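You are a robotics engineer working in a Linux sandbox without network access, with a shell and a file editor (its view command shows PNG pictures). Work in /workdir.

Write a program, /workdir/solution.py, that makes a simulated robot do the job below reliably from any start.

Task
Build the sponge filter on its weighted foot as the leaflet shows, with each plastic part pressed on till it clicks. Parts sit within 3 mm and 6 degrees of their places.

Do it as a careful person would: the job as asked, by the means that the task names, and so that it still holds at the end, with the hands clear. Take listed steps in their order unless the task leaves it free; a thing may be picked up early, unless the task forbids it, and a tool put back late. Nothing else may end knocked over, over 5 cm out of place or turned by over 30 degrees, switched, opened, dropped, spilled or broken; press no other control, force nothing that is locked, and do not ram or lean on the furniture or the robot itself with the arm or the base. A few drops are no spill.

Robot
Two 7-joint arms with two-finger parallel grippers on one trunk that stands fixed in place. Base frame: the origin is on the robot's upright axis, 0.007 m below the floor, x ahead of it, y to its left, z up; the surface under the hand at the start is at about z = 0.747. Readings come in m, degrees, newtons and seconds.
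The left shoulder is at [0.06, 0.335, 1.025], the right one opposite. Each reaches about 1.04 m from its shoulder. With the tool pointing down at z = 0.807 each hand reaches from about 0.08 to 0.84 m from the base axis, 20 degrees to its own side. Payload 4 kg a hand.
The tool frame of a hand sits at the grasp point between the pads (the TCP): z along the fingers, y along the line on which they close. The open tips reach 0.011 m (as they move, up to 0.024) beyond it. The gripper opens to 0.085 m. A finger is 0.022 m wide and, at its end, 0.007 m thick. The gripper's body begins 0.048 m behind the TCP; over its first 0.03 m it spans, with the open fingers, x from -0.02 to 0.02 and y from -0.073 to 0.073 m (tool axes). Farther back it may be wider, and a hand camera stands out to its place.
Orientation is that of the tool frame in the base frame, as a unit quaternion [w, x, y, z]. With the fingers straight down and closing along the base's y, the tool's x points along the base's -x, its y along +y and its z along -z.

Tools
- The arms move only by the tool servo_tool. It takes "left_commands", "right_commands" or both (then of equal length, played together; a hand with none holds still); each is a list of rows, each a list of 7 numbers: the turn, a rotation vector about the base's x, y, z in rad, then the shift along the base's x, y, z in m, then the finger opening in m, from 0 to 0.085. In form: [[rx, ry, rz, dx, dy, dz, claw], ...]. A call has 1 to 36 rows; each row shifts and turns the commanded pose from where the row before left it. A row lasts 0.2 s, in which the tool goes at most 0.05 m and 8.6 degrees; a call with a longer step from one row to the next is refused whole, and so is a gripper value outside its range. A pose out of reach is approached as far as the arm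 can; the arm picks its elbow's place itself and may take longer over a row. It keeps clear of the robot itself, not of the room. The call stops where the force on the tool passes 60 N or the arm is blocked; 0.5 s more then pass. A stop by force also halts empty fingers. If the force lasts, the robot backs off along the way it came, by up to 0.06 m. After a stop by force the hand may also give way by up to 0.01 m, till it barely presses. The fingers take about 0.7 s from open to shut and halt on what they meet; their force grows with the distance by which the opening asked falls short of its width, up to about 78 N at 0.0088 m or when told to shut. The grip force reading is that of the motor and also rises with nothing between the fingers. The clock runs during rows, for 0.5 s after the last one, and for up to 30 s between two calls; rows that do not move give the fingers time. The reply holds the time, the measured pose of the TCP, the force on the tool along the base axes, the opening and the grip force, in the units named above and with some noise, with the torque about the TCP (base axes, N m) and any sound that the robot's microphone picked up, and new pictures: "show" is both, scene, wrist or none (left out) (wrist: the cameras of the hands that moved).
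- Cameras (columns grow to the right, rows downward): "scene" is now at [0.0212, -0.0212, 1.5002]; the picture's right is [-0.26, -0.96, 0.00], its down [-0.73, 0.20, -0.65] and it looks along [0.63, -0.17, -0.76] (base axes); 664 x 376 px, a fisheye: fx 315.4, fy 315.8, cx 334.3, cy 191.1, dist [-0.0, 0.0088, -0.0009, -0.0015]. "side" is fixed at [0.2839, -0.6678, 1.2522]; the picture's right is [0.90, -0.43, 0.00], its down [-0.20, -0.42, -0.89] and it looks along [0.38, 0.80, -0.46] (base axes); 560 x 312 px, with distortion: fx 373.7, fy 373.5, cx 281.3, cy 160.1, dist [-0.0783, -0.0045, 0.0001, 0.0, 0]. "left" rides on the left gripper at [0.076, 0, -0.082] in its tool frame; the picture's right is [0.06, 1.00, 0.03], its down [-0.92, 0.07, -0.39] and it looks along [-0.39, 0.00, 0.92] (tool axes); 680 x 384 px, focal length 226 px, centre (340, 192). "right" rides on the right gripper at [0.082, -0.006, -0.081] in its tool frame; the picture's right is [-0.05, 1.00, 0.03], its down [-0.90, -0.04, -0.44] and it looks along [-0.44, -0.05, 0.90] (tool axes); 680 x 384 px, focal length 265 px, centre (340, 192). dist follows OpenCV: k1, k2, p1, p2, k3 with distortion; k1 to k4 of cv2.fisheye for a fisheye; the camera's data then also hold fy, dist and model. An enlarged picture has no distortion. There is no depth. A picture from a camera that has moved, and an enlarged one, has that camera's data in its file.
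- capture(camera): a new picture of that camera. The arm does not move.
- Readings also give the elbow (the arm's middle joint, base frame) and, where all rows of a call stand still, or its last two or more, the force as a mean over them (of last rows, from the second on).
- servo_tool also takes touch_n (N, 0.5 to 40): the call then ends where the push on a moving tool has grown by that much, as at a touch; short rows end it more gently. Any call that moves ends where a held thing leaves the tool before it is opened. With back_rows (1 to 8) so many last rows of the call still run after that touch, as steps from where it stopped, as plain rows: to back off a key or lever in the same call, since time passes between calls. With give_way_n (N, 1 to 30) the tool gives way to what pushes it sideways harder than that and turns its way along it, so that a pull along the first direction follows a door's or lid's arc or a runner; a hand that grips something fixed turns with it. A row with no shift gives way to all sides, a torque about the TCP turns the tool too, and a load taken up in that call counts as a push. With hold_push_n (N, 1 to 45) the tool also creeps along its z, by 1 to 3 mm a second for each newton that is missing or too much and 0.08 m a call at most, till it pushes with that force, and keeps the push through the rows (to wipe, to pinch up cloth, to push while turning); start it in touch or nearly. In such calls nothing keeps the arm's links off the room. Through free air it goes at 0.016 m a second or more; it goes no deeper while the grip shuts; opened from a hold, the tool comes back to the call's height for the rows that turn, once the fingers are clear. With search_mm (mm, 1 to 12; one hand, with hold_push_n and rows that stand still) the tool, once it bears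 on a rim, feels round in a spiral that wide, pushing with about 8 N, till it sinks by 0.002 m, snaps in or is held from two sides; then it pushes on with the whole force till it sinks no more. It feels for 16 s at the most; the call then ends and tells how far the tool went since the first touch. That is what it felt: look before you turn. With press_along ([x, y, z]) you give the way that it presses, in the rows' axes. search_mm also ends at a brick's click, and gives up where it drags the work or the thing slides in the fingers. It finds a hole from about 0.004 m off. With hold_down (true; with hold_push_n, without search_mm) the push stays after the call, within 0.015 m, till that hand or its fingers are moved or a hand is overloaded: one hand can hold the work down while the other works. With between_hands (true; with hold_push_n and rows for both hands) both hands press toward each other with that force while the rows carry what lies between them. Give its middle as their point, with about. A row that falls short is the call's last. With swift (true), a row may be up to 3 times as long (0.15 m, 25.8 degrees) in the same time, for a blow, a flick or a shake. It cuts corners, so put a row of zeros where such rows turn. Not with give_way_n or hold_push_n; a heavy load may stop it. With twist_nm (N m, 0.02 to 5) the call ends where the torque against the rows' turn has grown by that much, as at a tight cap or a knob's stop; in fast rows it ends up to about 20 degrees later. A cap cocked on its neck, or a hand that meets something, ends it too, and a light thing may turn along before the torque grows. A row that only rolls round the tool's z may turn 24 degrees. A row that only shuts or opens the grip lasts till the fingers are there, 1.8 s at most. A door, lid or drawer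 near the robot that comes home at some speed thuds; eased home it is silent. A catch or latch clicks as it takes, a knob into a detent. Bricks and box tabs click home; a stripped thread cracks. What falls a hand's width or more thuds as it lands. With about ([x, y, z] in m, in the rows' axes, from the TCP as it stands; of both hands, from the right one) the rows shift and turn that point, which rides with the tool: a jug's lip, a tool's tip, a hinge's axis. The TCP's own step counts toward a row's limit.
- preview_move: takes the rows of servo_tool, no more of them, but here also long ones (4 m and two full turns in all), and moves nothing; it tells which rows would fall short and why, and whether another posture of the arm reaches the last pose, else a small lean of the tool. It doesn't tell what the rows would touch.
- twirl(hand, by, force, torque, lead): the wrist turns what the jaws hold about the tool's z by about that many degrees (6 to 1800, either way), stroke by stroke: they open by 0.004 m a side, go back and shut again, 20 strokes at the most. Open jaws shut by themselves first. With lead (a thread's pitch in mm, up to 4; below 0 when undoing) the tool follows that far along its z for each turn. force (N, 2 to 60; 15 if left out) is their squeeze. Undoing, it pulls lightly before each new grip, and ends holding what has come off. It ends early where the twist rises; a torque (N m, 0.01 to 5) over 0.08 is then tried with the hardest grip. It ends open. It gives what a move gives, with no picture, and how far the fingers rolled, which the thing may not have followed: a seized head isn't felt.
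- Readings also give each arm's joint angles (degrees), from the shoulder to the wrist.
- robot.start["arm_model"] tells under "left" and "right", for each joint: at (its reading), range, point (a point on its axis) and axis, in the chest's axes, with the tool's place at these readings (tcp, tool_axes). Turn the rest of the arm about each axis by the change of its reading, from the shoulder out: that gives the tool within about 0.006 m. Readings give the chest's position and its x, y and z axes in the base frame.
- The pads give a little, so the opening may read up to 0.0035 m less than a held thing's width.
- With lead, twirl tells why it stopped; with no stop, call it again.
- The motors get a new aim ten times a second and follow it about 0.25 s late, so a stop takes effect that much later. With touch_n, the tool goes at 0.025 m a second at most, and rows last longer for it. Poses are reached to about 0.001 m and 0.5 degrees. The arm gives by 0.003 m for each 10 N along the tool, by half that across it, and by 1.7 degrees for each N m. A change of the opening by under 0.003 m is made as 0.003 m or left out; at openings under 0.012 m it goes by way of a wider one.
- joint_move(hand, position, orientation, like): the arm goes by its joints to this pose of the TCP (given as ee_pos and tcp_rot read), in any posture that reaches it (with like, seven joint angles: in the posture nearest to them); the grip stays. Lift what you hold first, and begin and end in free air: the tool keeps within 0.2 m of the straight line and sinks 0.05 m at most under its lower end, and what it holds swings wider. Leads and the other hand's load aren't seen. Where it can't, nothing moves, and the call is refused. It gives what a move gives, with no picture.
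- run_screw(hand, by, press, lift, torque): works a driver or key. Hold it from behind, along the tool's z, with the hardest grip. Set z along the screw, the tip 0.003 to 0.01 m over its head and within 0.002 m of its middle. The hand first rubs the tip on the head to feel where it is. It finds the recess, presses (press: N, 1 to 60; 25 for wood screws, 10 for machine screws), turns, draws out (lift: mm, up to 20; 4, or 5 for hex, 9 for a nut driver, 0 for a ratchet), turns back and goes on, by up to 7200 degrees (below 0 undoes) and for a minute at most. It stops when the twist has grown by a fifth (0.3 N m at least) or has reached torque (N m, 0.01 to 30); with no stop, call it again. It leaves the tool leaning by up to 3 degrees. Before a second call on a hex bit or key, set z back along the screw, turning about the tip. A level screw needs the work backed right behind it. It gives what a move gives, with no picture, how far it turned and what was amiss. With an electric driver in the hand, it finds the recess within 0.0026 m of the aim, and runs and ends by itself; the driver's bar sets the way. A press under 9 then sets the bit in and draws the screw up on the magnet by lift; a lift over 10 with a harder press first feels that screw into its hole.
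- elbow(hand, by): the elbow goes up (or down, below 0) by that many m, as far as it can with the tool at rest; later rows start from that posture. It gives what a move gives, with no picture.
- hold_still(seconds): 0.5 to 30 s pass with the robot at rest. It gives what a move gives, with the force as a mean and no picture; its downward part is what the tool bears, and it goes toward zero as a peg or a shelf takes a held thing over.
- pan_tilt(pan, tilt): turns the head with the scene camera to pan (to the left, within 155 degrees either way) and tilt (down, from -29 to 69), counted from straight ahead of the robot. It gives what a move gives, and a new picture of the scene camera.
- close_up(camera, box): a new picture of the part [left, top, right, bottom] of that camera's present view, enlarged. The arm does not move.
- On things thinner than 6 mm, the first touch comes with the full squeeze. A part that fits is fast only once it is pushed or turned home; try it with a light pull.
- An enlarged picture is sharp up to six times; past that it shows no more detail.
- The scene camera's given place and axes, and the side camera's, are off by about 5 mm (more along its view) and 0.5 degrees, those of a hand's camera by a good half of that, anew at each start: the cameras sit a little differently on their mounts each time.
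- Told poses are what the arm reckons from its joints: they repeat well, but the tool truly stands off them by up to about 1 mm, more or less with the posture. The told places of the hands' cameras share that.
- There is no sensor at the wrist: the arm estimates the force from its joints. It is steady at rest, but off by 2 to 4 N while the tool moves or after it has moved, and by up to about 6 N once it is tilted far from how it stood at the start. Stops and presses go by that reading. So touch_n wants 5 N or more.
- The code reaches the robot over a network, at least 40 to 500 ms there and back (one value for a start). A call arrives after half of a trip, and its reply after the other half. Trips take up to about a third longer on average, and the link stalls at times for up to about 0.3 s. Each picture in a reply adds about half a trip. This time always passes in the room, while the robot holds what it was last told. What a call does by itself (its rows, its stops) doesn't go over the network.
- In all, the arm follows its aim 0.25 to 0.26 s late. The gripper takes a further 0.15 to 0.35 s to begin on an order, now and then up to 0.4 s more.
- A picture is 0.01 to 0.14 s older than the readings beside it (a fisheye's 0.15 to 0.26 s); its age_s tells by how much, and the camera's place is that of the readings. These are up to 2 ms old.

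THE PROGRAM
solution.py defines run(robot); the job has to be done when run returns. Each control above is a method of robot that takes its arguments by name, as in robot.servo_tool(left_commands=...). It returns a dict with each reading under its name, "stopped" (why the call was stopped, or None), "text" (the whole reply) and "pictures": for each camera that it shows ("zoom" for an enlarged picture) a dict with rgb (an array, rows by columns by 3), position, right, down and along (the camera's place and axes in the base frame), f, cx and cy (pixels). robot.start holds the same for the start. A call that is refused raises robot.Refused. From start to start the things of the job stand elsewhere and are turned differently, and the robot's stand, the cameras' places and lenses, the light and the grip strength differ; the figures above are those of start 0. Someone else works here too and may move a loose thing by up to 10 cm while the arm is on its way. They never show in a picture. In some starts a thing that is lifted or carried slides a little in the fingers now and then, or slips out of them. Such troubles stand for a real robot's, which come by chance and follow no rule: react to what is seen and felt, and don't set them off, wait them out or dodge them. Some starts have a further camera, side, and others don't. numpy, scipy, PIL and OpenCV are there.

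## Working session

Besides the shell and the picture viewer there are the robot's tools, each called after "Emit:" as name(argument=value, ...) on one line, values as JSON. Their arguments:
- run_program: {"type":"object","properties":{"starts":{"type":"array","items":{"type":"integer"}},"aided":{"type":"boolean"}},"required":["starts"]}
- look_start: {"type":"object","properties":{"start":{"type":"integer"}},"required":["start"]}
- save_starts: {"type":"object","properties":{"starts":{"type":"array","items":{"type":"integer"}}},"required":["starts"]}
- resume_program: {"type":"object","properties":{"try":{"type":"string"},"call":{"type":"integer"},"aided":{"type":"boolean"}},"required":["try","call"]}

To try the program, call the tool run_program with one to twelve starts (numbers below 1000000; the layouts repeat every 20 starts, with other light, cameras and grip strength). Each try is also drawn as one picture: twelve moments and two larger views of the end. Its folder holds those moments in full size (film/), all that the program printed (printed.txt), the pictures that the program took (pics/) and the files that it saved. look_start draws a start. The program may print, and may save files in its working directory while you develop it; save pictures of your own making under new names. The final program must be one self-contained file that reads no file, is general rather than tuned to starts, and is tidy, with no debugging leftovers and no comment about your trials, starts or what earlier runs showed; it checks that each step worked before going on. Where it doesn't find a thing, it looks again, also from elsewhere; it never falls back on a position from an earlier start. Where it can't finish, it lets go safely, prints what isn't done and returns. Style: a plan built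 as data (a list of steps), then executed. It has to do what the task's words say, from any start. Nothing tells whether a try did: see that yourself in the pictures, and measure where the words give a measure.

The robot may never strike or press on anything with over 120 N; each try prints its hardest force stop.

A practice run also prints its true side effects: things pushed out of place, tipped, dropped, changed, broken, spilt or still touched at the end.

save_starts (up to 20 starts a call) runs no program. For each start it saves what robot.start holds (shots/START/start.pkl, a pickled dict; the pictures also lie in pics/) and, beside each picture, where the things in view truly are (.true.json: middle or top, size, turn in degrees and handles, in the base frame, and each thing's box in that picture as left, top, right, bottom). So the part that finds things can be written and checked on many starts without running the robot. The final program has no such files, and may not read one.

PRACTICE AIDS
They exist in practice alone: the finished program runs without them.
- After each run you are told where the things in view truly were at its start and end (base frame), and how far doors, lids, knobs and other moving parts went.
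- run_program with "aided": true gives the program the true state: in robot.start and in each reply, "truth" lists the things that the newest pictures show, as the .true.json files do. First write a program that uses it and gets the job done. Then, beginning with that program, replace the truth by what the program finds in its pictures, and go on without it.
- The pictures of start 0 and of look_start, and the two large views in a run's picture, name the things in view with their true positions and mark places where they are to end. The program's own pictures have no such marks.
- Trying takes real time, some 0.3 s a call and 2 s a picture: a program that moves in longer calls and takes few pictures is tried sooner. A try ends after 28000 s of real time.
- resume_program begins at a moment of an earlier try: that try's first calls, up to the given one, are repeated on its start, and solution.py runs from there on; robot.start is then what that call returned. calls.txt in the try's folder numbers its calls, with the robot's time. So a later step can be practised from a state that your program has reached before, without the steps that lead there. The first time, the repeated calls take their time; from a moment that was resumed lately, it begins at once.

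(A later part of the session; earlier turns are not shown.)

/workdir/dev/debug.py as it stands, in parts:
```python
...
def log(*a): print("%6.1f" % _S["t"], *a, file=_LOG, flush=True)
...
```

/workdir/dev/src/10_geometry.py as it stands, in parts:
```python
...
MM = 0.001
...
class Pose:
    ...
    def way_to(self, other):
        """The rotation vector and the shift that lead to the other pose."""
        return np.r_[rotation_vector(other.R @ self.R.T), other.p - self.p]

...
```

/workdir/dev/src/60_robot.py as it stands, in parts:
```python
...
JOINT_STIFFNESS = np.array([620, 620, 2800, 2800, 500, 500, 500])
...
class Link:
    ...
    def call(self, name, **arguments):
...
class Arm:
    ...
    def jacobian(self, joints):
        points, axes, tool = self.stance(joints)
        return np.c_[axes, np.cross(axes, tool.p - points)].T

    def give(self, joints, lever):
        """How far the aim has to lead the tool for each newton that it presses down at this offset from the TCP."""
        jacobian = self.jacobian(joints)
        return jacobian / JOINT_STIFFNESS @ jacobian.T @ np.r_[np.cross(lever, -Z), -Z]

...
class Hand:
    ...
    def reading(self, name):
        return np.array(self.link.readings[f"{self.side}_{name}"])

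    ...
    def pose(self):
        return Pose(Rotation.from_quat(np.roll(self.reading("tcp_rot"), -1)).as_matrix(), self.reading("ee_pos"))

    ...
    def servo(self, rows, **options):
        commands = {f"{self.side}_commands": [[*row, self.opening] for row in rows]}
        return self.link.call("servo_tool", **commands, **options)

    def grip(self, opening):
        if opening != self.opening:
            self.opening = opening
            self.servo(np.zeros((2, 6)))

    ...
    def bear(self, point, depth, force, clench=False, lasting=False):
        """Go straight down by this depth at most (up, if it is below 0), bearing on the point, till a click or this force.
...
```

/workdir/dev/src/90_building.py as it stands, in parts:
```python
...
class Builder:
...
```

```bash
cd /workdir; dev/L 023 ' jm | pr | follow True| map | pegs | measured |calib' | head -60;  dev/L 023 ' follow True| map | pegs | measured |calib' | sed -n '/TURN OVER/,$p' | head -60
```

```text
#### 023_start9
 709.3 ===== lift tube
 743.4 GRASP lift tube right cost 6.8 w 20/34 in tool [-22.9 -0. 37.] pick tilt 34 roll 0 place tilt 55 hd 40 0.4s 4
 759.6 again 0.83 [-0.3 -0.5 0.2] err[-0.1 -1. 0.8] tilt 89.8/90 d005
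 762.9 again 0.87 [0.2 -0.1 -0.1] err[0.1 -1.1 0.7] tilt 89.8/90 d006
 766.9 check gap 20.0 of 20.0 asked 15.0 F 26
 786.3 held 0.78 sup [73. 84.] d [0.1 0.1 -0.7] [0.1 0. -0.] rel [-7.7 8. 176.] TRUE[-8. 9. 177.] 180  views 21/76 -74/29 -105/60 d007
 794.2 held 0.77 sup [71. 83.] d [-0.6 0. -0.1] [0. -0. 0.] rel [0.3 0.2 148.2] TRUE[0. 1. 149.] 180  views 35/75 -105/60 -75/30 d008
 801.2 pressed 9.4 of 9.0
 810.0 ! servo_tool None heard snap
 810.0 pressed 4.4 of 7.1
 819.5 INSPECT 0.70 sup [73. 77.] d [-0.6 0.5 -0.4] [-0.1 -0. 0.5] rel [-0. 0.2 133.] TRUE[0. 0. 133.] 180  views -75/30 -44/60 d009
 819.5 ===== outlet spout
 855.8 GRASP outlet spout right cost 6.0 w 42/56 in tool [-24. 7.3 16.9] pick tilt 11 roll 11 place tilt 90 hd 50 0.4s 13
 871.0 again 0.73 [-0.4 0.1 -0.] err[-6.9 1.3 1.7] tilt 90.1/90 d014
 874.5 again 0.74 [-0. 0. 0.1] err[-6.9 1.3 1.8] tilt 90.1/90 d015
 878.8 check gap 41.5 of 41.6 asked 36.6 F 23
 908.6 held 0.75 sup [80. 79.] d [-0.5 0.3 -0.3] [-0.2 0.3 -0.] rel [-12.3 2.9 224.2] TRUE[-18. 8. 225.] 2  views 38/52 -64/29 -105/21 d016
 918.4 held 0.78 sup [75. 82.] d [-0.8 -0.2 0.2] [-1.8 1.5 -0.5] rel [0.3 0.5 194.] TRUE[-5. 6. 194.] 0  views 43/49 -105/20 -65/31 d017
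 927.1 held 0.78 sup [76. 81.] d [-0.2 0.5 -0.1] [0.1 0.1 -0.2] rel [0.2 -0.4 192.7] TRUE[-5. 5. 193.] 0  views 44/48 -65/31 -105/20 d018
 934.4 pressed 9.5 of 9.0
 947.0 ! servo_tool stopped in row 2 (right hand): the arm was blocked; the comm heard None
 947.0 pressed 5.2 of 7.6
 961.8 INSPECT 0.67 sup [80. 72.] d [-0.4 -0.2 0.1] [0.3 0.2 -4.] rel [0.3 -0.2 179.1] TRUE[-5. 5. 179.] 0  views -65/30 -105/21 d019
 961.8 PUSH outlet spout
 984.0 ! servo_tool stopped in row 2 (right hand): the arm was blocked; the comm heard None
 984.0 pressed 4.2 of 9.1
 991.6 INSPECT 0.61 sup [78. 67.] d [-0.1 -0.6 -0.2] [0.2 0.2 -3.9] rel [0.4 -0.1 179.1] TRUE[-5. 5. 179.] 0  views -75/31 -45/60 d020
 991.6 PUSH outlet spout
1011.3 ! servo_tool stopped in row 2 (right hand): the arm was blocked; the comm heard None
1011.3 pressed 2.8 of 9.1
1018.9 INSPECT 0.66 sup [76. 71.] d [0.3 -0.3 -0.2] [0.3 0.3 2.9] rel [0.4 0.3 179.3] TRUE[-5. 6. 179.] 0  views -75/30 -45/61 d021
1018.9 GRASP outlet spout left cost 1.5 w 27/41 in tool [-16.3 -0. 22.8] pick tilt 45 roll 0 place tilt 45 hd -45 2.2s 22
1036.9 again 0.81 [0.5 -0.4 -0.3] err[5.8 -4.1 0.3] tilt 0.1/0 d023
1041.1 again 0.79 [-0.2 0.1 -0.1] err[5.6 -4. 0.2] tilt 0.1/0 d024
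1045.0 check gap 26.7 of 27.0 asked 22.0 F 22
1058.0 ===== lift tube
1058.0 TURN OVER
1058.0 GRASP lift tube right cost 1.9 w 20/34 in tool [-19.7 0. 3.4] pick tilt 80 roll 0 place tilt 100 hd 55 1.3s 25
1079.5 again 0.77 [0.4 -1.6 0.2] err[0.2 0.4 0.4] tilt 179.8/180 d026
1083.6 again 0.67 [-0.1 -0.1 0.7] err[0.2 0.2 1.1] tilt 179.2/180 d027
1095.3 pressed 0.2 of 6.0
1105.0 ! servo_tool stopped in row 1 (right hand): the arm was blocked; the comm heard None
1105.0 pressed 1.3 of -12.0
1106.2 SETBACK the lift tube does not come off
1118.3 TURN OVER
1118.3 GRASP lift tube left cost 1.9 w 20/34 in tool [-23.6 0. 8.7] pick tilt 80 roll 0 place tilt 100 hd -55 1.3s 28
1144.7 ! servo_tool stopped in row 7 (right hand): the force on the tool changed heard None
1146.0 ! servo_tool stopped in row 4 (right hand): the force on the tool changed heard None
1146.0 SETBACK something is in the way to the sponge cap
1148.4 TURN OVER
1148.4 GRASP lift tube left cost 1.9 w 20/34 in tool [-23.6 0. 8.7] pick tilt 80 roll 0 place tilt 100 hd -55 1.4s 29
1154.0 ! servo_tool stopped in row 8 (right hand): the force on the tool changed heard None
1155.2 ! servo_tool stopped in row 3 (right hand): the force on the tool changed heard None
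1155.2 SETBACK something is in the way to the sponge cap
1157.7 TURN OVER
1157.7 GRASP lift tube left cost 1.9 w 20/34 in tool [-23.6 0. 8.7] pick tilt 80 roll 0 place tilt 100 hd -55 1.4s 30
1163.2 ! servo_tool stopped in row 7 (right hand): the force on the tool changed heard None
1164.4 ! servo_tool stopped in row 3 (right hand): the force on the tool changed heard None
1164.4 SETBACK something is in the way to the sponge cap
1058.0 TURN OVER
1058.0 GRASP lift tube right cost 1.9 w 20/34 in tool [-19.7 0. 3.4] pick tilt 80 roll 0 place tilt 100 hd 55 1.3s 25
1062.7 jm left [414. -74. 969.] [63. 16. 14. 124. -4. -5. -2.] 
1066.9 jm left [605. 91. 969.] [0. 36. 0. 120. 64. -58. -23.] 
1079.5 jm right [614. 75. 968.] [5. 67. -11. 58. -70. 84. -57.] 
1079.5 again 0.77 [0.4 -1.6 0.2] err[0.2 0.4 0.4] tilt 179.8/180 d026
1083.6 again 0.67 [-0.1 -0.1 0.7] err[0.2 0.2 1.1] tilt 179.2/180 d027
1087.5 pr [0. 0. 0.] [0. 0. 0.] [-5.4 -2.4 5.1] 0.03 58.1
1088.2 pr [-0.1 0.1 -0.1] [-0.1 -0. -0.1] [-4.6 -3.3 8.8] 0.03 57.9
1089.0 pr [-0.1 0. -0.1] [-0.1 0. -0.1] [-4.3 -2.8 12.7] 0.03 58.2
1089.8 pr [-0.1 0. -0.1] [-0.2 -0.1 -0.1] [-5.6 -2. 17.3] 0.03 57.5
1090.6 pr [-0.2 -0.1 -0.1] [-0.1 -0.1 0.1] [-4.3 -3.4 20.6] 0.03 57.7
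1091.4 pr [-0.2 -0.1 -0.1] [-0.1 0. 0.1] [-4. -2.7 24.6] 0.03 57.6
1092.2 pr [-0.3 0. -0.1] [-0.1 -0.1 -0.] [-3.2 -3.4 29.3] 0.03 57.1
1093.0 pr [-0.3 0.1 -0.1] [-0.2 -0.1 -0.1] [-4. -3.1 31.9] 0.03 57.6
1093.7 pr [-0.3 -0.1 -0.1] [0. 0. 0.] [-3.2 -2.2 35.2] 0.03 58.0
1094.5 pr [-0.3 0. -0.1] [-0.2 -0.1 -0.1] [-4.3 -2.4 39.3] 0.03 58.1
1095.3 pr [-0.3 -0.2 -0.2] [-0.1 -0.1 0.1] [-3.3 -2.3 43.3] 0.03 57.7
1095.3 pressed 0.2 of 6.0
1097.5 pr [0. 0. 0.] [-0.1 0. -0.1] [2.8 2.1 -4.6] 0.0195 57.8
1098.3 pr [0.2 0.1 0.1] [-0. 0.1 -0.] [0.5 -0.1 -11.5] 0.0195 57.6
1099.0 pr [0.2 0.2 0.1] [-0.1 0. -0.1] [0.6 -1.5 -15.8] 0.0195 57.8
1099.8 pr [0.2 0.2 0.1] [-0. 0.2 -0.1] [1.7 -1.3 -15.9] 0.0195 57.6
1100.6 pr [0.1 -0.1 0.] [0.2 0.1 -0.3] [1.8 -1. -16.7] 0.0195 57.7
1101.4 pr [0.4 0. 0.] [0.2 0.2 0.] [0.7 -2.4 -16.2] 0.0195 57.4
1102.2 pr [0.2 0. 0.] [0.2 0.1 -0.] [1.7 -2.2 -16.7] 0.0195 57.8
1103.0 pr [0.2 -0.1 0.] [0.2 0.2 0.] [2.8 -1.7 -16.6] 0.0195 57.9
1103.8 pr [0.3 -0.1 0.] [0.4 0.1 0.2] [1.8 -2.4 -16.4] 0.0195 58.2
1105.0 ! servo_tool stopped in row 1 (right hand): the arm was blocked; the comm heard None
1105.0 pr [0.5 1. 1.3] [0.3 0.2 0.1] [1.5 0.4 -2.1] 0.0195 57.5
1105.0 pressed 1.3 of -12.0
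1106.2 SETBACK the lift tube does not come off
1118.3 TURN OVER
1118.3 GRASP lift tube left cost 1.9 w 20/34 in tool [-23.6 0. 8.7] pick tilt 80 roll 0 place tilt 100 hd -55 1.3s 28
1123.5 jm left [596. 431. 1025.] [-6. 11. 7. 124. 38. -7. -11.] 
1127.2 jm left [360. 440. 1050.] [-2. -13. 14. 120. 5. 52. -6.] 
1132.3 jm right [546. 31. 996.] [0. 56. -12. 78. -70. 83. -48.] 
1135.5 jm right [535. 53. 996.] [2. 34. -26. 94. -46. 39. -1.] 
1138.4 jm right [580. -3. 914.] [16. 32. -18. 111. -20. -4. 1.] 
1141.3 jm right [524. 74. 996.] [29. 30. -10. 128. 7. -47. 2.] 
1142.6 jm right [604. 74. 969.] [24. 38. -8. 116. 18. -44. -3.] 
1144.7 ! servo_tool stopped in row 7 (right hand): the force on the tool changed heard None
1146.0 ! servo_tool stopped in row 4 (right hand): the force on the tool changed heard None
1146.0 SETBACK something is in the way to the sponge cap
1148.4 TURN OVER
1148.4 GRASP lift tube left cost 1.9 w 20/34 in tool [-23.6 0. 8.7] pick tilt 80 roll 0 place tilt 100 hd -55 1.4s 29
1150.9 jm left [360. 440. 1050.] [-2. -13. 14. 120. 5. 52. -6.] 
1151.8 jm right [604. 74. 969.] [24. 38. -8. 116. 18. -44. -3.] 
1154.0 ! servo_tool stopped in row 8 (right hand): the force on the tool changed heard None
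1155.2 ! servo_tool stopped in row 3 (right hand): the force on the tool changed heard None
1155.2 SETBACK something is in the way to the sponge cap
1157.7 TURN OVER
1157.7 GRASP lift tube left cost 1.9 w 20/34 in tool [-23.6 0. 8.7] pick tilt 80 roll 0 place tilt 100 hd -55 1.4s 30
1160.2 jm left [360. 440. 1050.] [-2. -13. 14. 120. 5. 52. -6.] 
1161.1 jm right [604. 74. 969.] [24. 38. -8. 116. 18. -44. -3.] 
1163.2 ! servo_tool stopped in row 7 (right hand): the force on the tool changed heard None
1164.4 ! servo_tool stopped in row 3 (right hand): the force on the tool changed heard None
1164.4 SETBACK something is in the way to the sponge cap
1166.8 TURN OVER
1166.8 GRASP lift tube left cost 1.9 w 20/34 in tool [-23.6 0. 8.7] pick tilt 80 roll 0 place tilt 100 hd -55 1.4s 31
```

View /workdir/runs/023_start9/film.png

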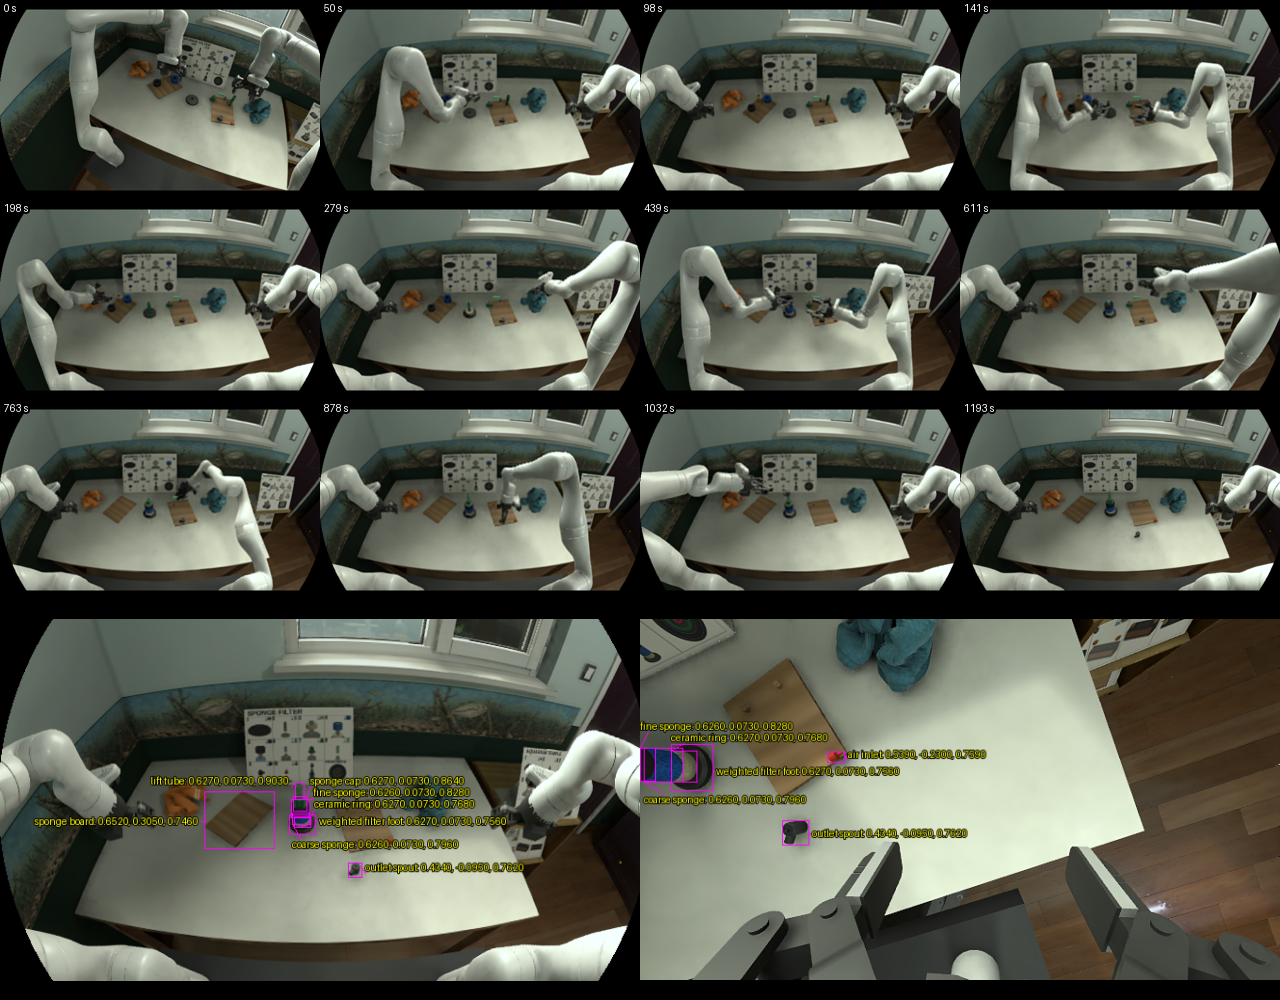

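```bash
cd /workdir; awk '$2>1066 && $2<1089' runs/023_start9/calls.txt | tr '\n' ';'; cat > /tmp/x.py <<'E'
def run(robot):
    b = Builder(robot); L, R = b.hands; L.opening = 0; R.opening = 0.015
    def st(tag, r=None): print(tag, "L", L.pose.p / MM, L.reading("contact_force"), "R", R.pose.p / MM, R.reading("contact_force"), r and r.get("stopped"), r and r.get("heard"))
    st("start")
    point = np.array([0.612, 0.08, 0.866])
    g = -R.arm.give(R.joints, point - R.pose.p); print("give", np.degrees(g[:3]) * 10, g[3:] * 1e4)
    print(robot.preview_move(right_commands=[[*(g * 4), 0.015]] * 12)["text"][:600])
    print(robot.preview_move(right_commands=[[0, 0, 0, 0, 0, 0.004, 0.015]] * 12)["text"][:600])
    L.bear(point, 6 * MM, 50, lasting=True); st("held")
    R.grip(0)
    for k in range(12):
        r = R.servo([g * 4]); st(k, r); print("   ", R.joints)
        if k in (4,): print(r["text"][:700])
        if r["stopped"]: break
    r = b.link.call("hold_still", seconds=1); st("after", r)
E
python3 dev/probe.py 9 runs/023_start9/d025_scene.pkl 6 /tmp/x.py
```

```text
838 1066.9 s joint_move;839 1071.5 s servo_tool;840 1073.1 s servo_tool;841 1074.9 s servo_tool;842 1079.5 s joint_move;843 1079.5 s capture;844 1079.7 s close_up;845 1080.6 s servo_tool;846 1083.6 s servo_tool;847 1083.7 s capture;848 1083.8 s close_up;849 1084.8 s servo_tool;850 1086.7 s servo_tool;851 1087.5 s servo_tool;852 1088.2 s servo_tool;
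```

Emit:
resume_program(try="023_start9", call=850, aided=true)

```text
start 9: the program ran to its end; ended at 1107 s after 25 calls; force stops 0; side effects: sf lid is still touched; sf tube is still touched; picture: runs/024_start9/film.png
truly, at the start (base frame, m): weighted filter foot middle [0.612, 0.08, 0.756], turned 140.0 degrees; ceramic ring middle [0.759, 0.331, 0.761], turned 63.0 degrees; coarse sponge middle [0.724, 0.252, 0.769], turned 119.0 degrees; fine sponge middle [0.64, 0.359, 0.765], turned 30.0 degrees; air stone middle [0.715, -0.14, 0.766], turned 26.0 degrees; slotted core middle [0.684, -0.184, 0.801], turned 162.0 degrees; sponge cap middle [0.677, -0.056, 0.772], turned 115.0 degrees; lift tube middle [0.756, -0.115, 0.752], turned 120.0 degrees; outlet spout middle [0.541, -0.138, 0.763], turned -11.0 degrees; air inlet middle [0.538, -0.23, 0.759], turned -78.0 degrees; tube board middle [0.624, -0.143, 0.75], turned -78.0 degrees; sponge board middle [0.652, 0.305, 0.746], turned -121.0 degrees; teal t-shirt middle [0.725, -0.418, 0.777], its own corners (two of the hem, then the upper outer ends) [[0.751, -0.478, 0.743], [0.703, -0.428, 0.743], [0.735, -0.312, 0.743], [0.764, -0.393, 0.743]], the middle of its top edge [0.747, -0.402, 0.819], 17% lying open
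truly, at the end (base frame, m): weighted filter foot middle [0.612, 0.081, 0.756], turned 140.0 degrees; ceramic ring middle [0.611, 0.081, 0.768], turned 85.0 degrees; coarse sponge middle [0.611, 0.081, 0.796], turned 77.0 degrees; fine sponge middle [0.612, 0.081, 0.828], turned 45.0 degrees; sponge cap middle [0.612, 0.081, 0.864], turned 127.0 degrees; lift tube middle [0.612, 0.081, 0.903], turned -134.0 degrees; outlet spout middle [0.679, 0.436, 0.754], turned 47.0 degrees; air inlet middle [0.539, -0.23, 0.759], turned 5.0 degrees; sponge board middle [0.652, 0.305, 0.746], turned -121.0 degrees; tube board middle [0.624, -0.143, 0.75], turned -78.0 degrees; sponge filter leaflet middle [0.919, 0.093, 0.875], turned -89.0 degrees
3.8  73.2 914.4] [2.3 2.  0.9] None None
give [ 0.5 -0.4  0. ] [1.  0.8 8. ]
every row is in reach
every row is in reach
held L [604.7  91.  871.3] [-4.2 -2.5 43. ] R [613.7  73.3 914.4] [3.5 2.3 0.8] None None
0 L [604.7  91.  871.3] [-4.4 -2.2 43. ] R [613.7  73.2 914.3] [ 3.4  1.4 -2.5] None None
    [  4.8  71.8 -11.9  57.1 -69.1  82.2 -53.1]
1 L [604.7  91.  871.3] [-4.7 -1.9 43.5] R [613.9  73.3 914.4] [  2.    1.3 -12.1] None None
    [  4.9  71.8 -11.9  57.  -69.   82.3 -53.3]
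2 L [604.8  91.2 871.3] [-4.8 -1.7 43.7] R [613.9  73.5 914.4] [  1.9  -0.2 -19.4] None None
    [  4.9  71.7 -11.9  57.1 -69.   82.1 -53.3]
3 L [604.7  91.1 871.3] [-5.  -1.7 43.5] R [613.9  73.3 914.4] [  2.3  -0.2 -18.9] None None
    [  4.8  71.8 -12.   57.2 -69.   82.2 -53.2]
4 L [604.8  91.1 871.3] [-5.5 -1.7 43.2] R [613.9  73.4 914.4] [  3.4  -2.3 -19.2] None None
    [  4.8  71.9 -12.   56.8 -68.9  82.3 -53.4]
time: 1100.7
left_ee_pos: [0.6048, 0.0911, 0.8713]
left_tcp_rot: [0.264, 0.727, -0.375, 0.511]
left_contact_force: [-5.5, -1.7, 43.2]
left_wrist_torque: [0.05, -0.65, 0.72]
left_finger_gap: 0.0295
left_gripper_force: 57.9
left_joint angles: [-1.1, 51.5, -1.6, 119.8, 57.5, -64.2, -7.2]
left_elbow: [0.3891, 0.3417, 1.287]
right_ee_pos: [0.6139, 0.0734, 0.9144]
right_tcp_rot: [-0.389, 0.608, -0.465, -0.512]
right_contact_force: [3.4, -2.3, -19.2]
right_wrist_torque: [-0.31, -0.07, -0.19]
right_finger_gap: 0.02
right_gripper_force: 57.7
right_joint angles: [4.8, 71.9, -12.0, 56.8, -68.9, 82.3, -53.4]
right_elbow: [0.4591, -0.3019, 1.157]
right joints allow a turn about the tool's z of: [120.0, -
5 L [604.8  91.2 871.3] [-4.9 -1.8 43.8] R [614.1  73.4 914.4] [  2.5  -2.1 -19.4] None None
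    [  4.8  71.9 -12.1  56.8 -68.9  82.4 -53.5]
6 L [604.8  91.1 871.3] [-5.  -2.  43.9] R [613.9  73.2 914.4] [  2.8  -1.4 -18.9] None None
    [  4.7  72.  -12.2  57.  -69.   82.3 -53.2]
7 L [604.9  91.2 871.3] [-4.7 -1.9 44. ] R [614.2  73.3 914.4] [  1.4  -1.9 -19.1] None None
    [  4.7  72.  -12.2  56.8 -68.9  82.3 -53.5]
8 L [604.9  91.2 871.3] [-4.8 -2.  44.2] R [614.2  73.3 914.4] [  2.1  -2.4 -18.5] None None
    [  4.7  72.  -12.3  57.  -69.   82.2 -53.3]
9 L [605.4  92.  872.7] [-4.2  0.   3.8] R [614.4  74.2 915.5] [ 1.  -0.5 -1.1] stopped in row 1 (right hand): the arm was blocked; the commanded pose is now the measured one None
    [  4.7  71.8 -12.4  57.1 -68.9  82.1 -53.3]
after L [605.   91.2 871.6] [-4.  -1.   2.6] R [614.3  73.6 914.3] [-0.2  0.5 -1.1] None None
```

```bash
cd /workdir; cat > /tmp/x.py <<'E'
def run(robot):
    b = Builder(robot); L, R = b.hands; L.opening = 0; R.opening = 0.015
    def tq(h): return h.arm.jacobian(h.joints).T @ np.r_[h.reading("wrist_torque"), h.reading("contact_force")]
    def st(tag, r=None): log(tag, "L", L.pose.p / MM, L.reading("contact_force"), tq(L), "R", R.pose.p / MM, R.reading("contact_force"), tq(R), r and str(r.get("stopped"))[:20], r and r.get("heard"))
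    st("start")
    point = np.array([0.612, 0.08, 0.866])
    R.grip(0)
    def give(h, F, T):
        J = h.arm.jacobian(h.joints); return J / JOINT_STIFFNESS @ J.T @ np.r_[np.cross(point - h.pose.p, F) + T, F]
    def test(name, F, T, n=10):
        log("==", name); gl, gr = give(L, -F, -T), give(R, F, T); k = 0
        for k in range(1, n + 1):
            r = b.link.call("servo_tool", left_commands=[[*gl, 0]], right_commands=[[*gr, 0]]); st(k, r)
            if r["stopped"]: break
        else: r = b.link.call("servo_tool", left_commands=[[*-gl, 0]] * n, right_commands=[[*-gr, 0]] * n)
        st("after", b.link.call("hold_still", seconds=1))
    test("right down left up", -4 * Z, 0 * Z)
    test("right up left down", 4 * Z, 0 * Z)
    log("== one call"); gl, gr = give(L, -4 * Z, 0 * Z), give(R, 4 * Z, 0 * Z)
    r = b.link.call("servo_tool", left_commands=[[*gl, 0]] * 9, right_commands=[[*gr, 0]] * 9); st("ramp", r)
    if not r["stopped"]: b.link.call("servo_tool", left_commands=[[*-gl, 0]] * 9, right_commands=[[*-gr, 0]] * 9)
    L.bear(point, 6 * MM, 50, lasting=True); st("held")
    try:
        r = R.servo(np.zeros((10, 6)), hold_push_n=42, press_along=Z); st("hold_push", r); log(r["text"][-500:])
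    except Setback as e: log(e)
E
python3 dev/probe.py 9 runs/023_start9/d025_scene.pkl 6 /tmp/x.py
```

```text
(no output)
```

Emit:
resume_program(try="023_start9", call=850)

```text
start 9: the program ran to its end; ended at 1126 s after 38 calls; force stops 0; side effects: sf lid is still touched; sf tube is still touched; picture: runs/025_start9/film.png
truly, at the start (base frame, m): weighted filter foot middle [0.612, 0.08, 0.756], turned 140.0 degrees; ceramic ring middle [0.759, 0.331, 0.761], turned 63.0 degrees; coarse sponge middle [0.724, 0.252, 0.769], turned 119.0 degrees; fine sponge middle [0.64, 0.359, 0.765], turned 30.0 degrees; air stone middle [0.715, -0.14, 0.766], turned 26.0 degrees; slotted core middle [0.684, -0.184, 0.801], turned 162.0 degrees; sponge cap middle [0.677, -0.056, 0.772], turned 115.0 degrees; lift tube middle [0.756, -0.115, 0.752], turned 120.0 degrees; outlet spout middle [0.541, -0.138, 0.763], turned -11.0 degrees; air inlet middle [0.538, -0.23, 0.759], turned -78.0 degrees; tube board middle [0.624, -0.143, 0.75], turned -78.0 degrees; sponge board middle [0.652, 0.305, 0.746], turned -121.0 degrees; teal t-shirt middle [0.725, -0.418, 0.777], its own corners (two of the hem, then the upper outer ends) [[0.751, -0.478, 0.743], [0.703, -0.428, 0.743], [0.735, -0.312, 0.743], [0.764, -0.393, 0.743]], the middle of its top edge [0.747, -0.402, 0.819], 17% lying open
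truly, at the end (base frame, m): weighted filter foot middle [0.613, 0.082, 0.756], turned 140.0 degrees; ceramic ring middle [0.612, 0.082, 0.768], turned 85.0 degrees; coarse sponge middle [0.613, 0.082, 0.796], turned 77.0 degrees; fine sponge middle [0.612, 0.082, 0.828], turned 49.0 degrees; sponge cap middle [0.612, 0.082, 0.864], turned 128.0 degrees; lift tube middle [0.611, 0.081, 0.963], turned -134.0 degrees; outlet spout middle [0.679, 0.436, 0.754], turned 47.0 degrees; air inlet middle [0.539, -0.23, 0.759], turned 5.0 degrees; sponge board middle [0.652, 0.305, 0.746], turned -121.0 degrees; tube board middle [0.624, -0.143, 0.75], turned -78.0 degrees; sponge filter leaflet middle [0.919, 0.093, 0.875], turned -89.0 degrees
```

```bash
cd /workdir; dev/L 025 ' pr ' | cut -c1-220
```

```text
#### 025_start9
 0.0 start L [604.8 90.9 871.4] [-5.6 -2.7 2.8] [2.2 -0.9 -2. 1.5 1.1 -0.7 0.2] R [613.8 73.2 914.4] [2.3 2. 0.9] [-0. -0.8 -0.4 -0.9 -0.8 -0.7 -0.] None None
1087.8 == right down left up
1088.6 1 L [604.7 90.9 871.4] [-5.8 -2.8 -1.9] [2.3 1.9 -1.2 2.8 1.3 0.7 -0.] R [613.6 73.1 914.4] [2.7 0.2 4.3] [-1. -2.7 -1.1 -1.6 -1.5 0.1 -0.1] None None
1089.4 2 L [605.2 91.1 871.4] [-7.1 -2.6 -8.9] [2.6 5.8 0. 4.8 1.9 2.7 0.1] R [614.3 73.3 914.4] [3.1 -0.3 7.5] [-1.5 -4.7 -2.1 -2.5 -2.4 0.6 -0.] None None
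1090.2 3 L [605.5 91.2 871.6] [-6.6 -2.4 -13.5] [2.4 8.2 1.3 5.6 1.9 4.2 0.1] R [614.3 73.1 914.5] [3.2 0.4 11.6] [-1.2 -7.2 -3.7 -3.4 -3.4 1.2 -0.] None None
1090.9 4 L [605.9 91.5 871.4] [-8.7 -3.5 -14.2] [3.4 9. 0.6 6.7 2.5 4.3 0.] R [615. 73.5 914.2] [2.6 1.2 16.2] [-0.7 -9.9 -5.5 -4.3 -4.6 2. 0.1] None None
1091.7 5 L [606. 91.5 871.4] [-8. -3.5 -15.1] [3.3 9.3 0.7 6.5 2.4 4.3 0.] R [615.1 73.4 914.2] [3.1 -0.6 20.5] [-1.8 -12.4 -6.4 -5.2 -5.5 2.8 -0.] None None
1092.5 6 L [605.9 91.4 871.5] [-9.1 -4.3 -15.4] [4. 9.7 0.1 7.2 2.7 4.4 -0.1] R [614.8 73.2 914.2] [4.6 0.9 24.2] [-1.5 -14.8 -7.9 -6.5 -6.7 3.1 0.] None None
1093.3 7 L [606.2 91.3 871.5] [-9.8 -4.7 -15.9] [4.4 10.1 -0.1 7.6 3. 4.3 -0.2] R [615.2 73.2 914.1] [4.4 0. 27.2] [-2. -16.6 -8.9 -7.2 -7.5 3.7 0.1] None None
1094.1 8 L [606.2 91.2 871.5] [-11.9 -3.8 -15.3] [4.4 10. -0.2 8.4 3.3 4.3 -0.2] R [615.1 73.1 914.1] [4.6 -0.6 30.7] [-2.5 -18.6 -9.9 -7.9 -8.3 4.3 0.] None None
1094.9 9 L [606.1 91.3 871.5] [-10.5 -5. -16.9] [4.7 10.8 -0.4 8.2 3.1 4.4 -0.4] R [615.2 73.2 914.1] [3.1 -1.9 35.5] [-2.6 -21.3 -11.5 -8.4 -9.2 5.6 0.1] None None
1095.6 10 L [606.1 91.2 871.6] [-12.1 -6.4 -16.1] [5.7 10.7 -1.3 8.8 3.6 4.3 -0.4] R [615. 73.1 914.1] [5.3 -0.3 38.3] [-2.5 -23.2 -12.7 -9.7 -10.4 5.6 0.1] None None
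1099.8 after L [605.6 90.6 871.9] [-6.3 -4.4 3.3] [3.2 -1.1 -3.1 1.6 1.4 -1.2 0.1] R [614.7 72.9 914.5] [2.2 0.7 0.9] [-0.8 -1.1 0.1 -1.2 -0.6 -0.8 0.2] None None
1099.8 == right up left down
1100.6 1 L [605.2 91. 872.1] [-5.5 -4.3 7.2] [2.9 -3.5 -3.6 0.3 1. -2.3 0.2] R [614. 73.3 914.7] [1.3 0.7 -3.8] [-0.5 1.9 1.7 0.1 0.7 -1.5 0.1] None None
1101.4 2 L [604.9 91.7 872.] [-5.6 -2.8 11.7] [2.2 -5.8 -3.9 -0.5 0.7 -3.4 0.1] R [613.8 74.3 914.7] [0. 0.6 -14.2] [-0. 8.1 5.2 2.6 3.4 -3.1 0.1] None None
1102.2 3 L [605.4 91.8 871.7] [-5.1 -1.8 16.] [1.7 -8.1 -4.4 -1.6 0.4 -4.6 0.1] R [614.6 74.2 914.4] [-0.1 0.6 -18.7] [0.2 10.7 6.7 3.6 4.6 -3.8 0.2] None None
1102.9 4 L [605.1 92.1 871.7] [-4.8 -1.3 20.8] [1.3 -10.7 -5. -2.7 0.1 -5.8 0.1] R [614.1 74.3 914.4] [1.1 -1.1 -19.6] [-1.3 11. 7.6 3.3 4.8 -4.2 0.2] None None
1103.7 5 L [605.3 91.9 871.6] [-4.1 -1.5 23.3] [1.2 -12.4 -5.5 -3.7 -0.1 -6.8 0.2] R [614.5 74.2 914.3] [0.6 -1.3 -19.8] [-1.2 11.2 7.8 3.5 5. -4.2 0.2] None None
1104.5 6 L [605.1 92.1 871.7] [-3.5 -1.3 26.9] [1.1 -14.4 -6.2 -4.7 -0.3 -7.9 0.2] R [614.2 74.5 914.4] [0.4 -1.1 -19.5] [-1.1 11.1 7.7 3.5 5. -4.1 0.2] None None
1105.3 7 L [605.4 91.7 871.5] [-3.2 -1. 31.2] [0.9 -16.7 -6.9 -5.7 -0.5 -9. 0.2] R [614.6 73.8 914.2] [2.3 -1.5 -19.3] [-1.9 10.7 8. 2.9 4.8 -4.5 0.2] None None
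1106.1 8 L [605.3 91.7 871.5] [-3.6 -1.4 35.8] [1.2 -19.1 -7.9 -6.5 -0.6 -10.3 0.1] R [614.3 73.8 914.2] [2.5 -0.7 -19.6] [-1.7 10.8 8. 2.9 4.7 -4.8 0.2] None None
1106.9 9 L [605.4 91.8 871.5] [-2.7 -1. 39.5] [0.7 -21.3 -8.5 -7.7 -1. -11.4 0.2] R [614.6 74. 914.2] [2. -2.1 -19.5] [-2.2 10.8 8.3 3. 5. -4.6 0.3] None None
1108.1 ! servo_tool stopped in row 1 (right hand): the arm was blocked; the comm heard None
1108.1 10 L [605.2 92.7 872.2] [-6. -1.3 4.2] [1.7 -1.5 -1.9 1.5 1. -1. 0.1] R [614.6 74.7 914.9] [0.8 -0.8 -1.1] [-1. 0.5 1. -0.2 0.2 -0.7 -0.] stopped in row 1 (ri None
1109.7 after L [605.5 92. 871.4] [-5.1 -1.2 4.5] [1.4 -1.9 -1.7 0.9 0.8 -1.2 0.2] R [614.9 74.6 914.4] [1.3 0.6 -1.8] [-0.4 0.8 0.7 -0.2 0. -0.8 0.1] None None
1109.7 == one call
1112.1 ramp L [605.5 91.6 871.4] [-1.8 -2.1 38.7] [0.9 -21.1 -8.7 -8.1 -1.2 -11.4 0.2] R [615.1 74.1 914.4] [0.6 -3.3 -19.5] [-2.3 11. 8.4 3.4 5.2 -4.1 0.3] None None
1123.1 pressed 0.6 of 6.0
1123.1 held L [605.1 92.1 871.3] [-3.5 0. 45.3] [0.2 -24.8 -9.3 -9.2 -1.2 -13.3 0.4] R [614.4 74.7 914.3] [2.9 1.4 -2.1] [-0.6 0.8 0.7 -0.6 -0.3 -1.3 0.1] None None
1125.7 ! servo_tool None heard pop
1125.7 hold_push L [605.2 92.1 871.3] [-3. 0. 45.9] [0.1 -24.9 -9.4 -9.2 -1.3 -13.4 0.2] R [613.7 73.8 974.5] [-0.6 0.1 -2.6] [-0.2 1.5 0.9 0.6 0.5 -0.6 -0.1] None pop
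1125.7 ontact_force: [-0.6, 0.1, -2.6]
right_mean force: [2.97, 2.24, -7.73]
right_wrist_torque: [0.04, -0.01, -0.47]
right_finger_gap: 0.02
right_gripper_force: 57.8
right_joint angles: [4.1, 66.4, -13.8, 58.0, -68.3, 82.5, -57.9]
right_elbow: [0.4441, -0.3077, 1.195]
right joints allow a turn about the tool's z of: [120.0, -290.0]
chest position: [-0.0009, -0.0, 1.0248]
chest axes: [[1.0, 0.0, 0.0008], [0.0, 1.0, 0.0001], [-0.0008, -0.0001, 1.0]]
head pan, tilt: [0.0, 47.0]
heard: pop
stops so far: 2
```

```bash
cd /workdir
cat > /tmp/x.py <<'E'
def run(robot):
    b = Builder(robot); L, R = b.hands; L.opening = 0; R.opening = 0.015; l0, r0 = L.pose, R.pose
    def w(a, h): x = a.way_to(h.pose); return np.r_[np.degrees(x[:3]), x[3:] / MM]
    def st(tag, r=None): log(tag, "L", w(l0, L), L.reading("contact_force"), L.reading("wrist_torque"), "R", w(r0, R), R.reading("contact_force"), r and str(r.get("stopped"))[:80], r and r.get("heard"))
    st("start")
    st("hold", L.servo(np.zeros((12, 6)), hold_push_n=45, press_along=-Z, hold_down=True))
    R.grip(0); st("grip")
    st("weak pull", R.servo(np.zeros((15, 6)), hold_push_n=20, press_along=Z))
    st("still", b.link.call("hold_still", seconds=1))
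    for f in (26, 32, 38, 45):
        r = R.servo(np.zeros((15, 6)), hold_push_n=f, press_along=Z); st("pull %d" % f, r)
        if r.get("heard"): break
    L.grip(0.046); st("open")
    st("still", b.link.call("hold_still", seconds=1))
E
python3 dev/probe.py 9 runs/023_start9/d025_scene.pkl 6 /tmp/x.py
```

```text
(no output)
```

Emit:
resume_program(try="023_start9", call=850)

```text
start 9: the program ran to its end; ended at 1103 s after 7 calls; force stops 0; side effects: sf lid is still touched; sf tube is still touched; picture: runs/026_start9/film.png
truly, at the start (base frame, m): weighted filter foot middle [0.612, 0.08, 0.756], turned 140.0 degrees; ceramic ring middle [0.759, 0.331, 0.761], turned 63.0 degrees; coarse sponge middle [0.724, 0.252, 0.769], turned 119.0 degrees; fine sponge middle [0.64, 0.359, 0.765], turned 30.0 degrees; air stone middle [0.715, -0.14, 0.766], turned 26.0 degrees; slotted core middle [0.684, -0.184, 0.801], turned 162.0 degrees; sponge cap middle [0.677, -0.056, 0.772], turned 115.0 degrees; lift tube middle [0.756, -0.115, 0.752], turned 120.0 degrees; outlet spout middle [0.541, -0.138, 0.763], turned -11.0 degrees; air inlet middle [0.538, -0.23, 0.759], turned -78.0 degrees; tube board middle [0.624, -0.143, 0.75], turned -78.0 degrees; sponge board middle [0.652, 0.305, 0.746], turned -121.0 degrees; teal t-shirt middle [0.725, -0.418, 0.777], its own corners (two of the hem, then the upper outer ends) [[0.751, -0.478, 0.743], [0.703, -0.428, 0.743], [0.735, -0.312, 0.743], [0.764, -0.393, 0.743]], the middle of its top edge [0.747, -0.402, 0.819], 17% lying open
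truly, at the end (base frame, m): weighted filter foot middle [0.613, 0.08, 0.756], turned 138.0 degrees; ceramic ring middle [0.613, 0.08, 0.768], turned 84.0 degrees; coarse sponge middle [0.613, 0.08, 0.796], turned 76.0 degrees; fine sponge middle [0.613, 0.079, 0.828], turned 43.0 degrees; sponge cap middle [0.613, 0.079, 0.864], turned 132.0 degrees; lift tube middle [0.611, 0.081, 0.991], turned -133.0 degrees; outlet spout middle [0.679, 0.436, 0.754], turned 47.0 degrees; air inlet middle [0.539, -0.23, 0.759], turned 5.0 degrees; sponge board middle [0.652, 0.305, 0.746], turned -121.0 degrees; tube board middle [0.624, -0.143, 0.75], turned -78.0 degrees; sponge filter leaflet middle [0.919, 0.093, 0.875], turned -89.0 degrees
```

```bash
cd /workdir; dev/L 026 ' pr ' | cut -c1-220
```

```text
#### 026_start9
 0.0 start L [0. 0. 0. 0. 0. 0.] [-5.6 -2.7 2.8] [0.3 -0.3 0.6] R [0. 0. 0. 0. 0. 0.] [2.3 2. 0.9] None None
1089.4 hold L [-1.3 -1.4 -0.5 0. 0. -0.5] [-16.9 5.4 44.3] [0.2 0.1 0.6] R [0.1 -0.1 -0.2 0. -0.4 0.] [4.3 2.3 0.1] None None
1090.8 grip L [-1.3 -1.4 -0.5 0.1 0. -0.5] [-16.7 5.2 44.4] [0.2 0.2 0.6] R [0.1 -0.1 -0.2 0.1 -0.4 0.] [2.8 0.9 0.6] None None
1094.4 weak pull L [-1.5 -1.6 -0.4 0.1 -0.1 -0.3] [-17.1 5.4 44.7] [0.2 0.1 0.5] R [-0.1 -0.1 -0.5 0.3 -0.4 0.1] [6.1 5. -20.] None None
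1096.0 still L [-1.5 -1.7 -0.6 0.1 -0.2 -0.3] [-17.2 5. 44.1] [0.1 0.1 0.5] R [-0.1 -0.1 -0.6 0.2 -0.5 0.1] [8. 5.7 -20.] None None
1099.5 ! servo_tool None heard pop
1099.5 pull 26 L [-1.5 -1.5 -0.5 1.6 -0.6 -0.7] [-14.6 3. 43.9] [0.1 0.1 0.6] R [0.1 -0.2 -0. -1.2 0.5 88.4] [-0.7 0.7 -2.3] None pop
1100.9 open L [-2.1 -1.3 -0.3 5.5 -1.7 -8.9] [-3. -0.2 29.1] [-0.6 0.1 0.4] R [0.2 -0. -0. -0.6 0.4 87.7] [-1.6 0.9 -2.3] None None
1102.5 still L [-2.2 -1.3 -0.2 5.3 -2.5 -9.] [-3.1 -0.8 29.2] [-0.6 0.1 0.5] R [0.2 -0. -0. -0.7 0.4 87.6] [-1.5 1. -2.4] None None
```

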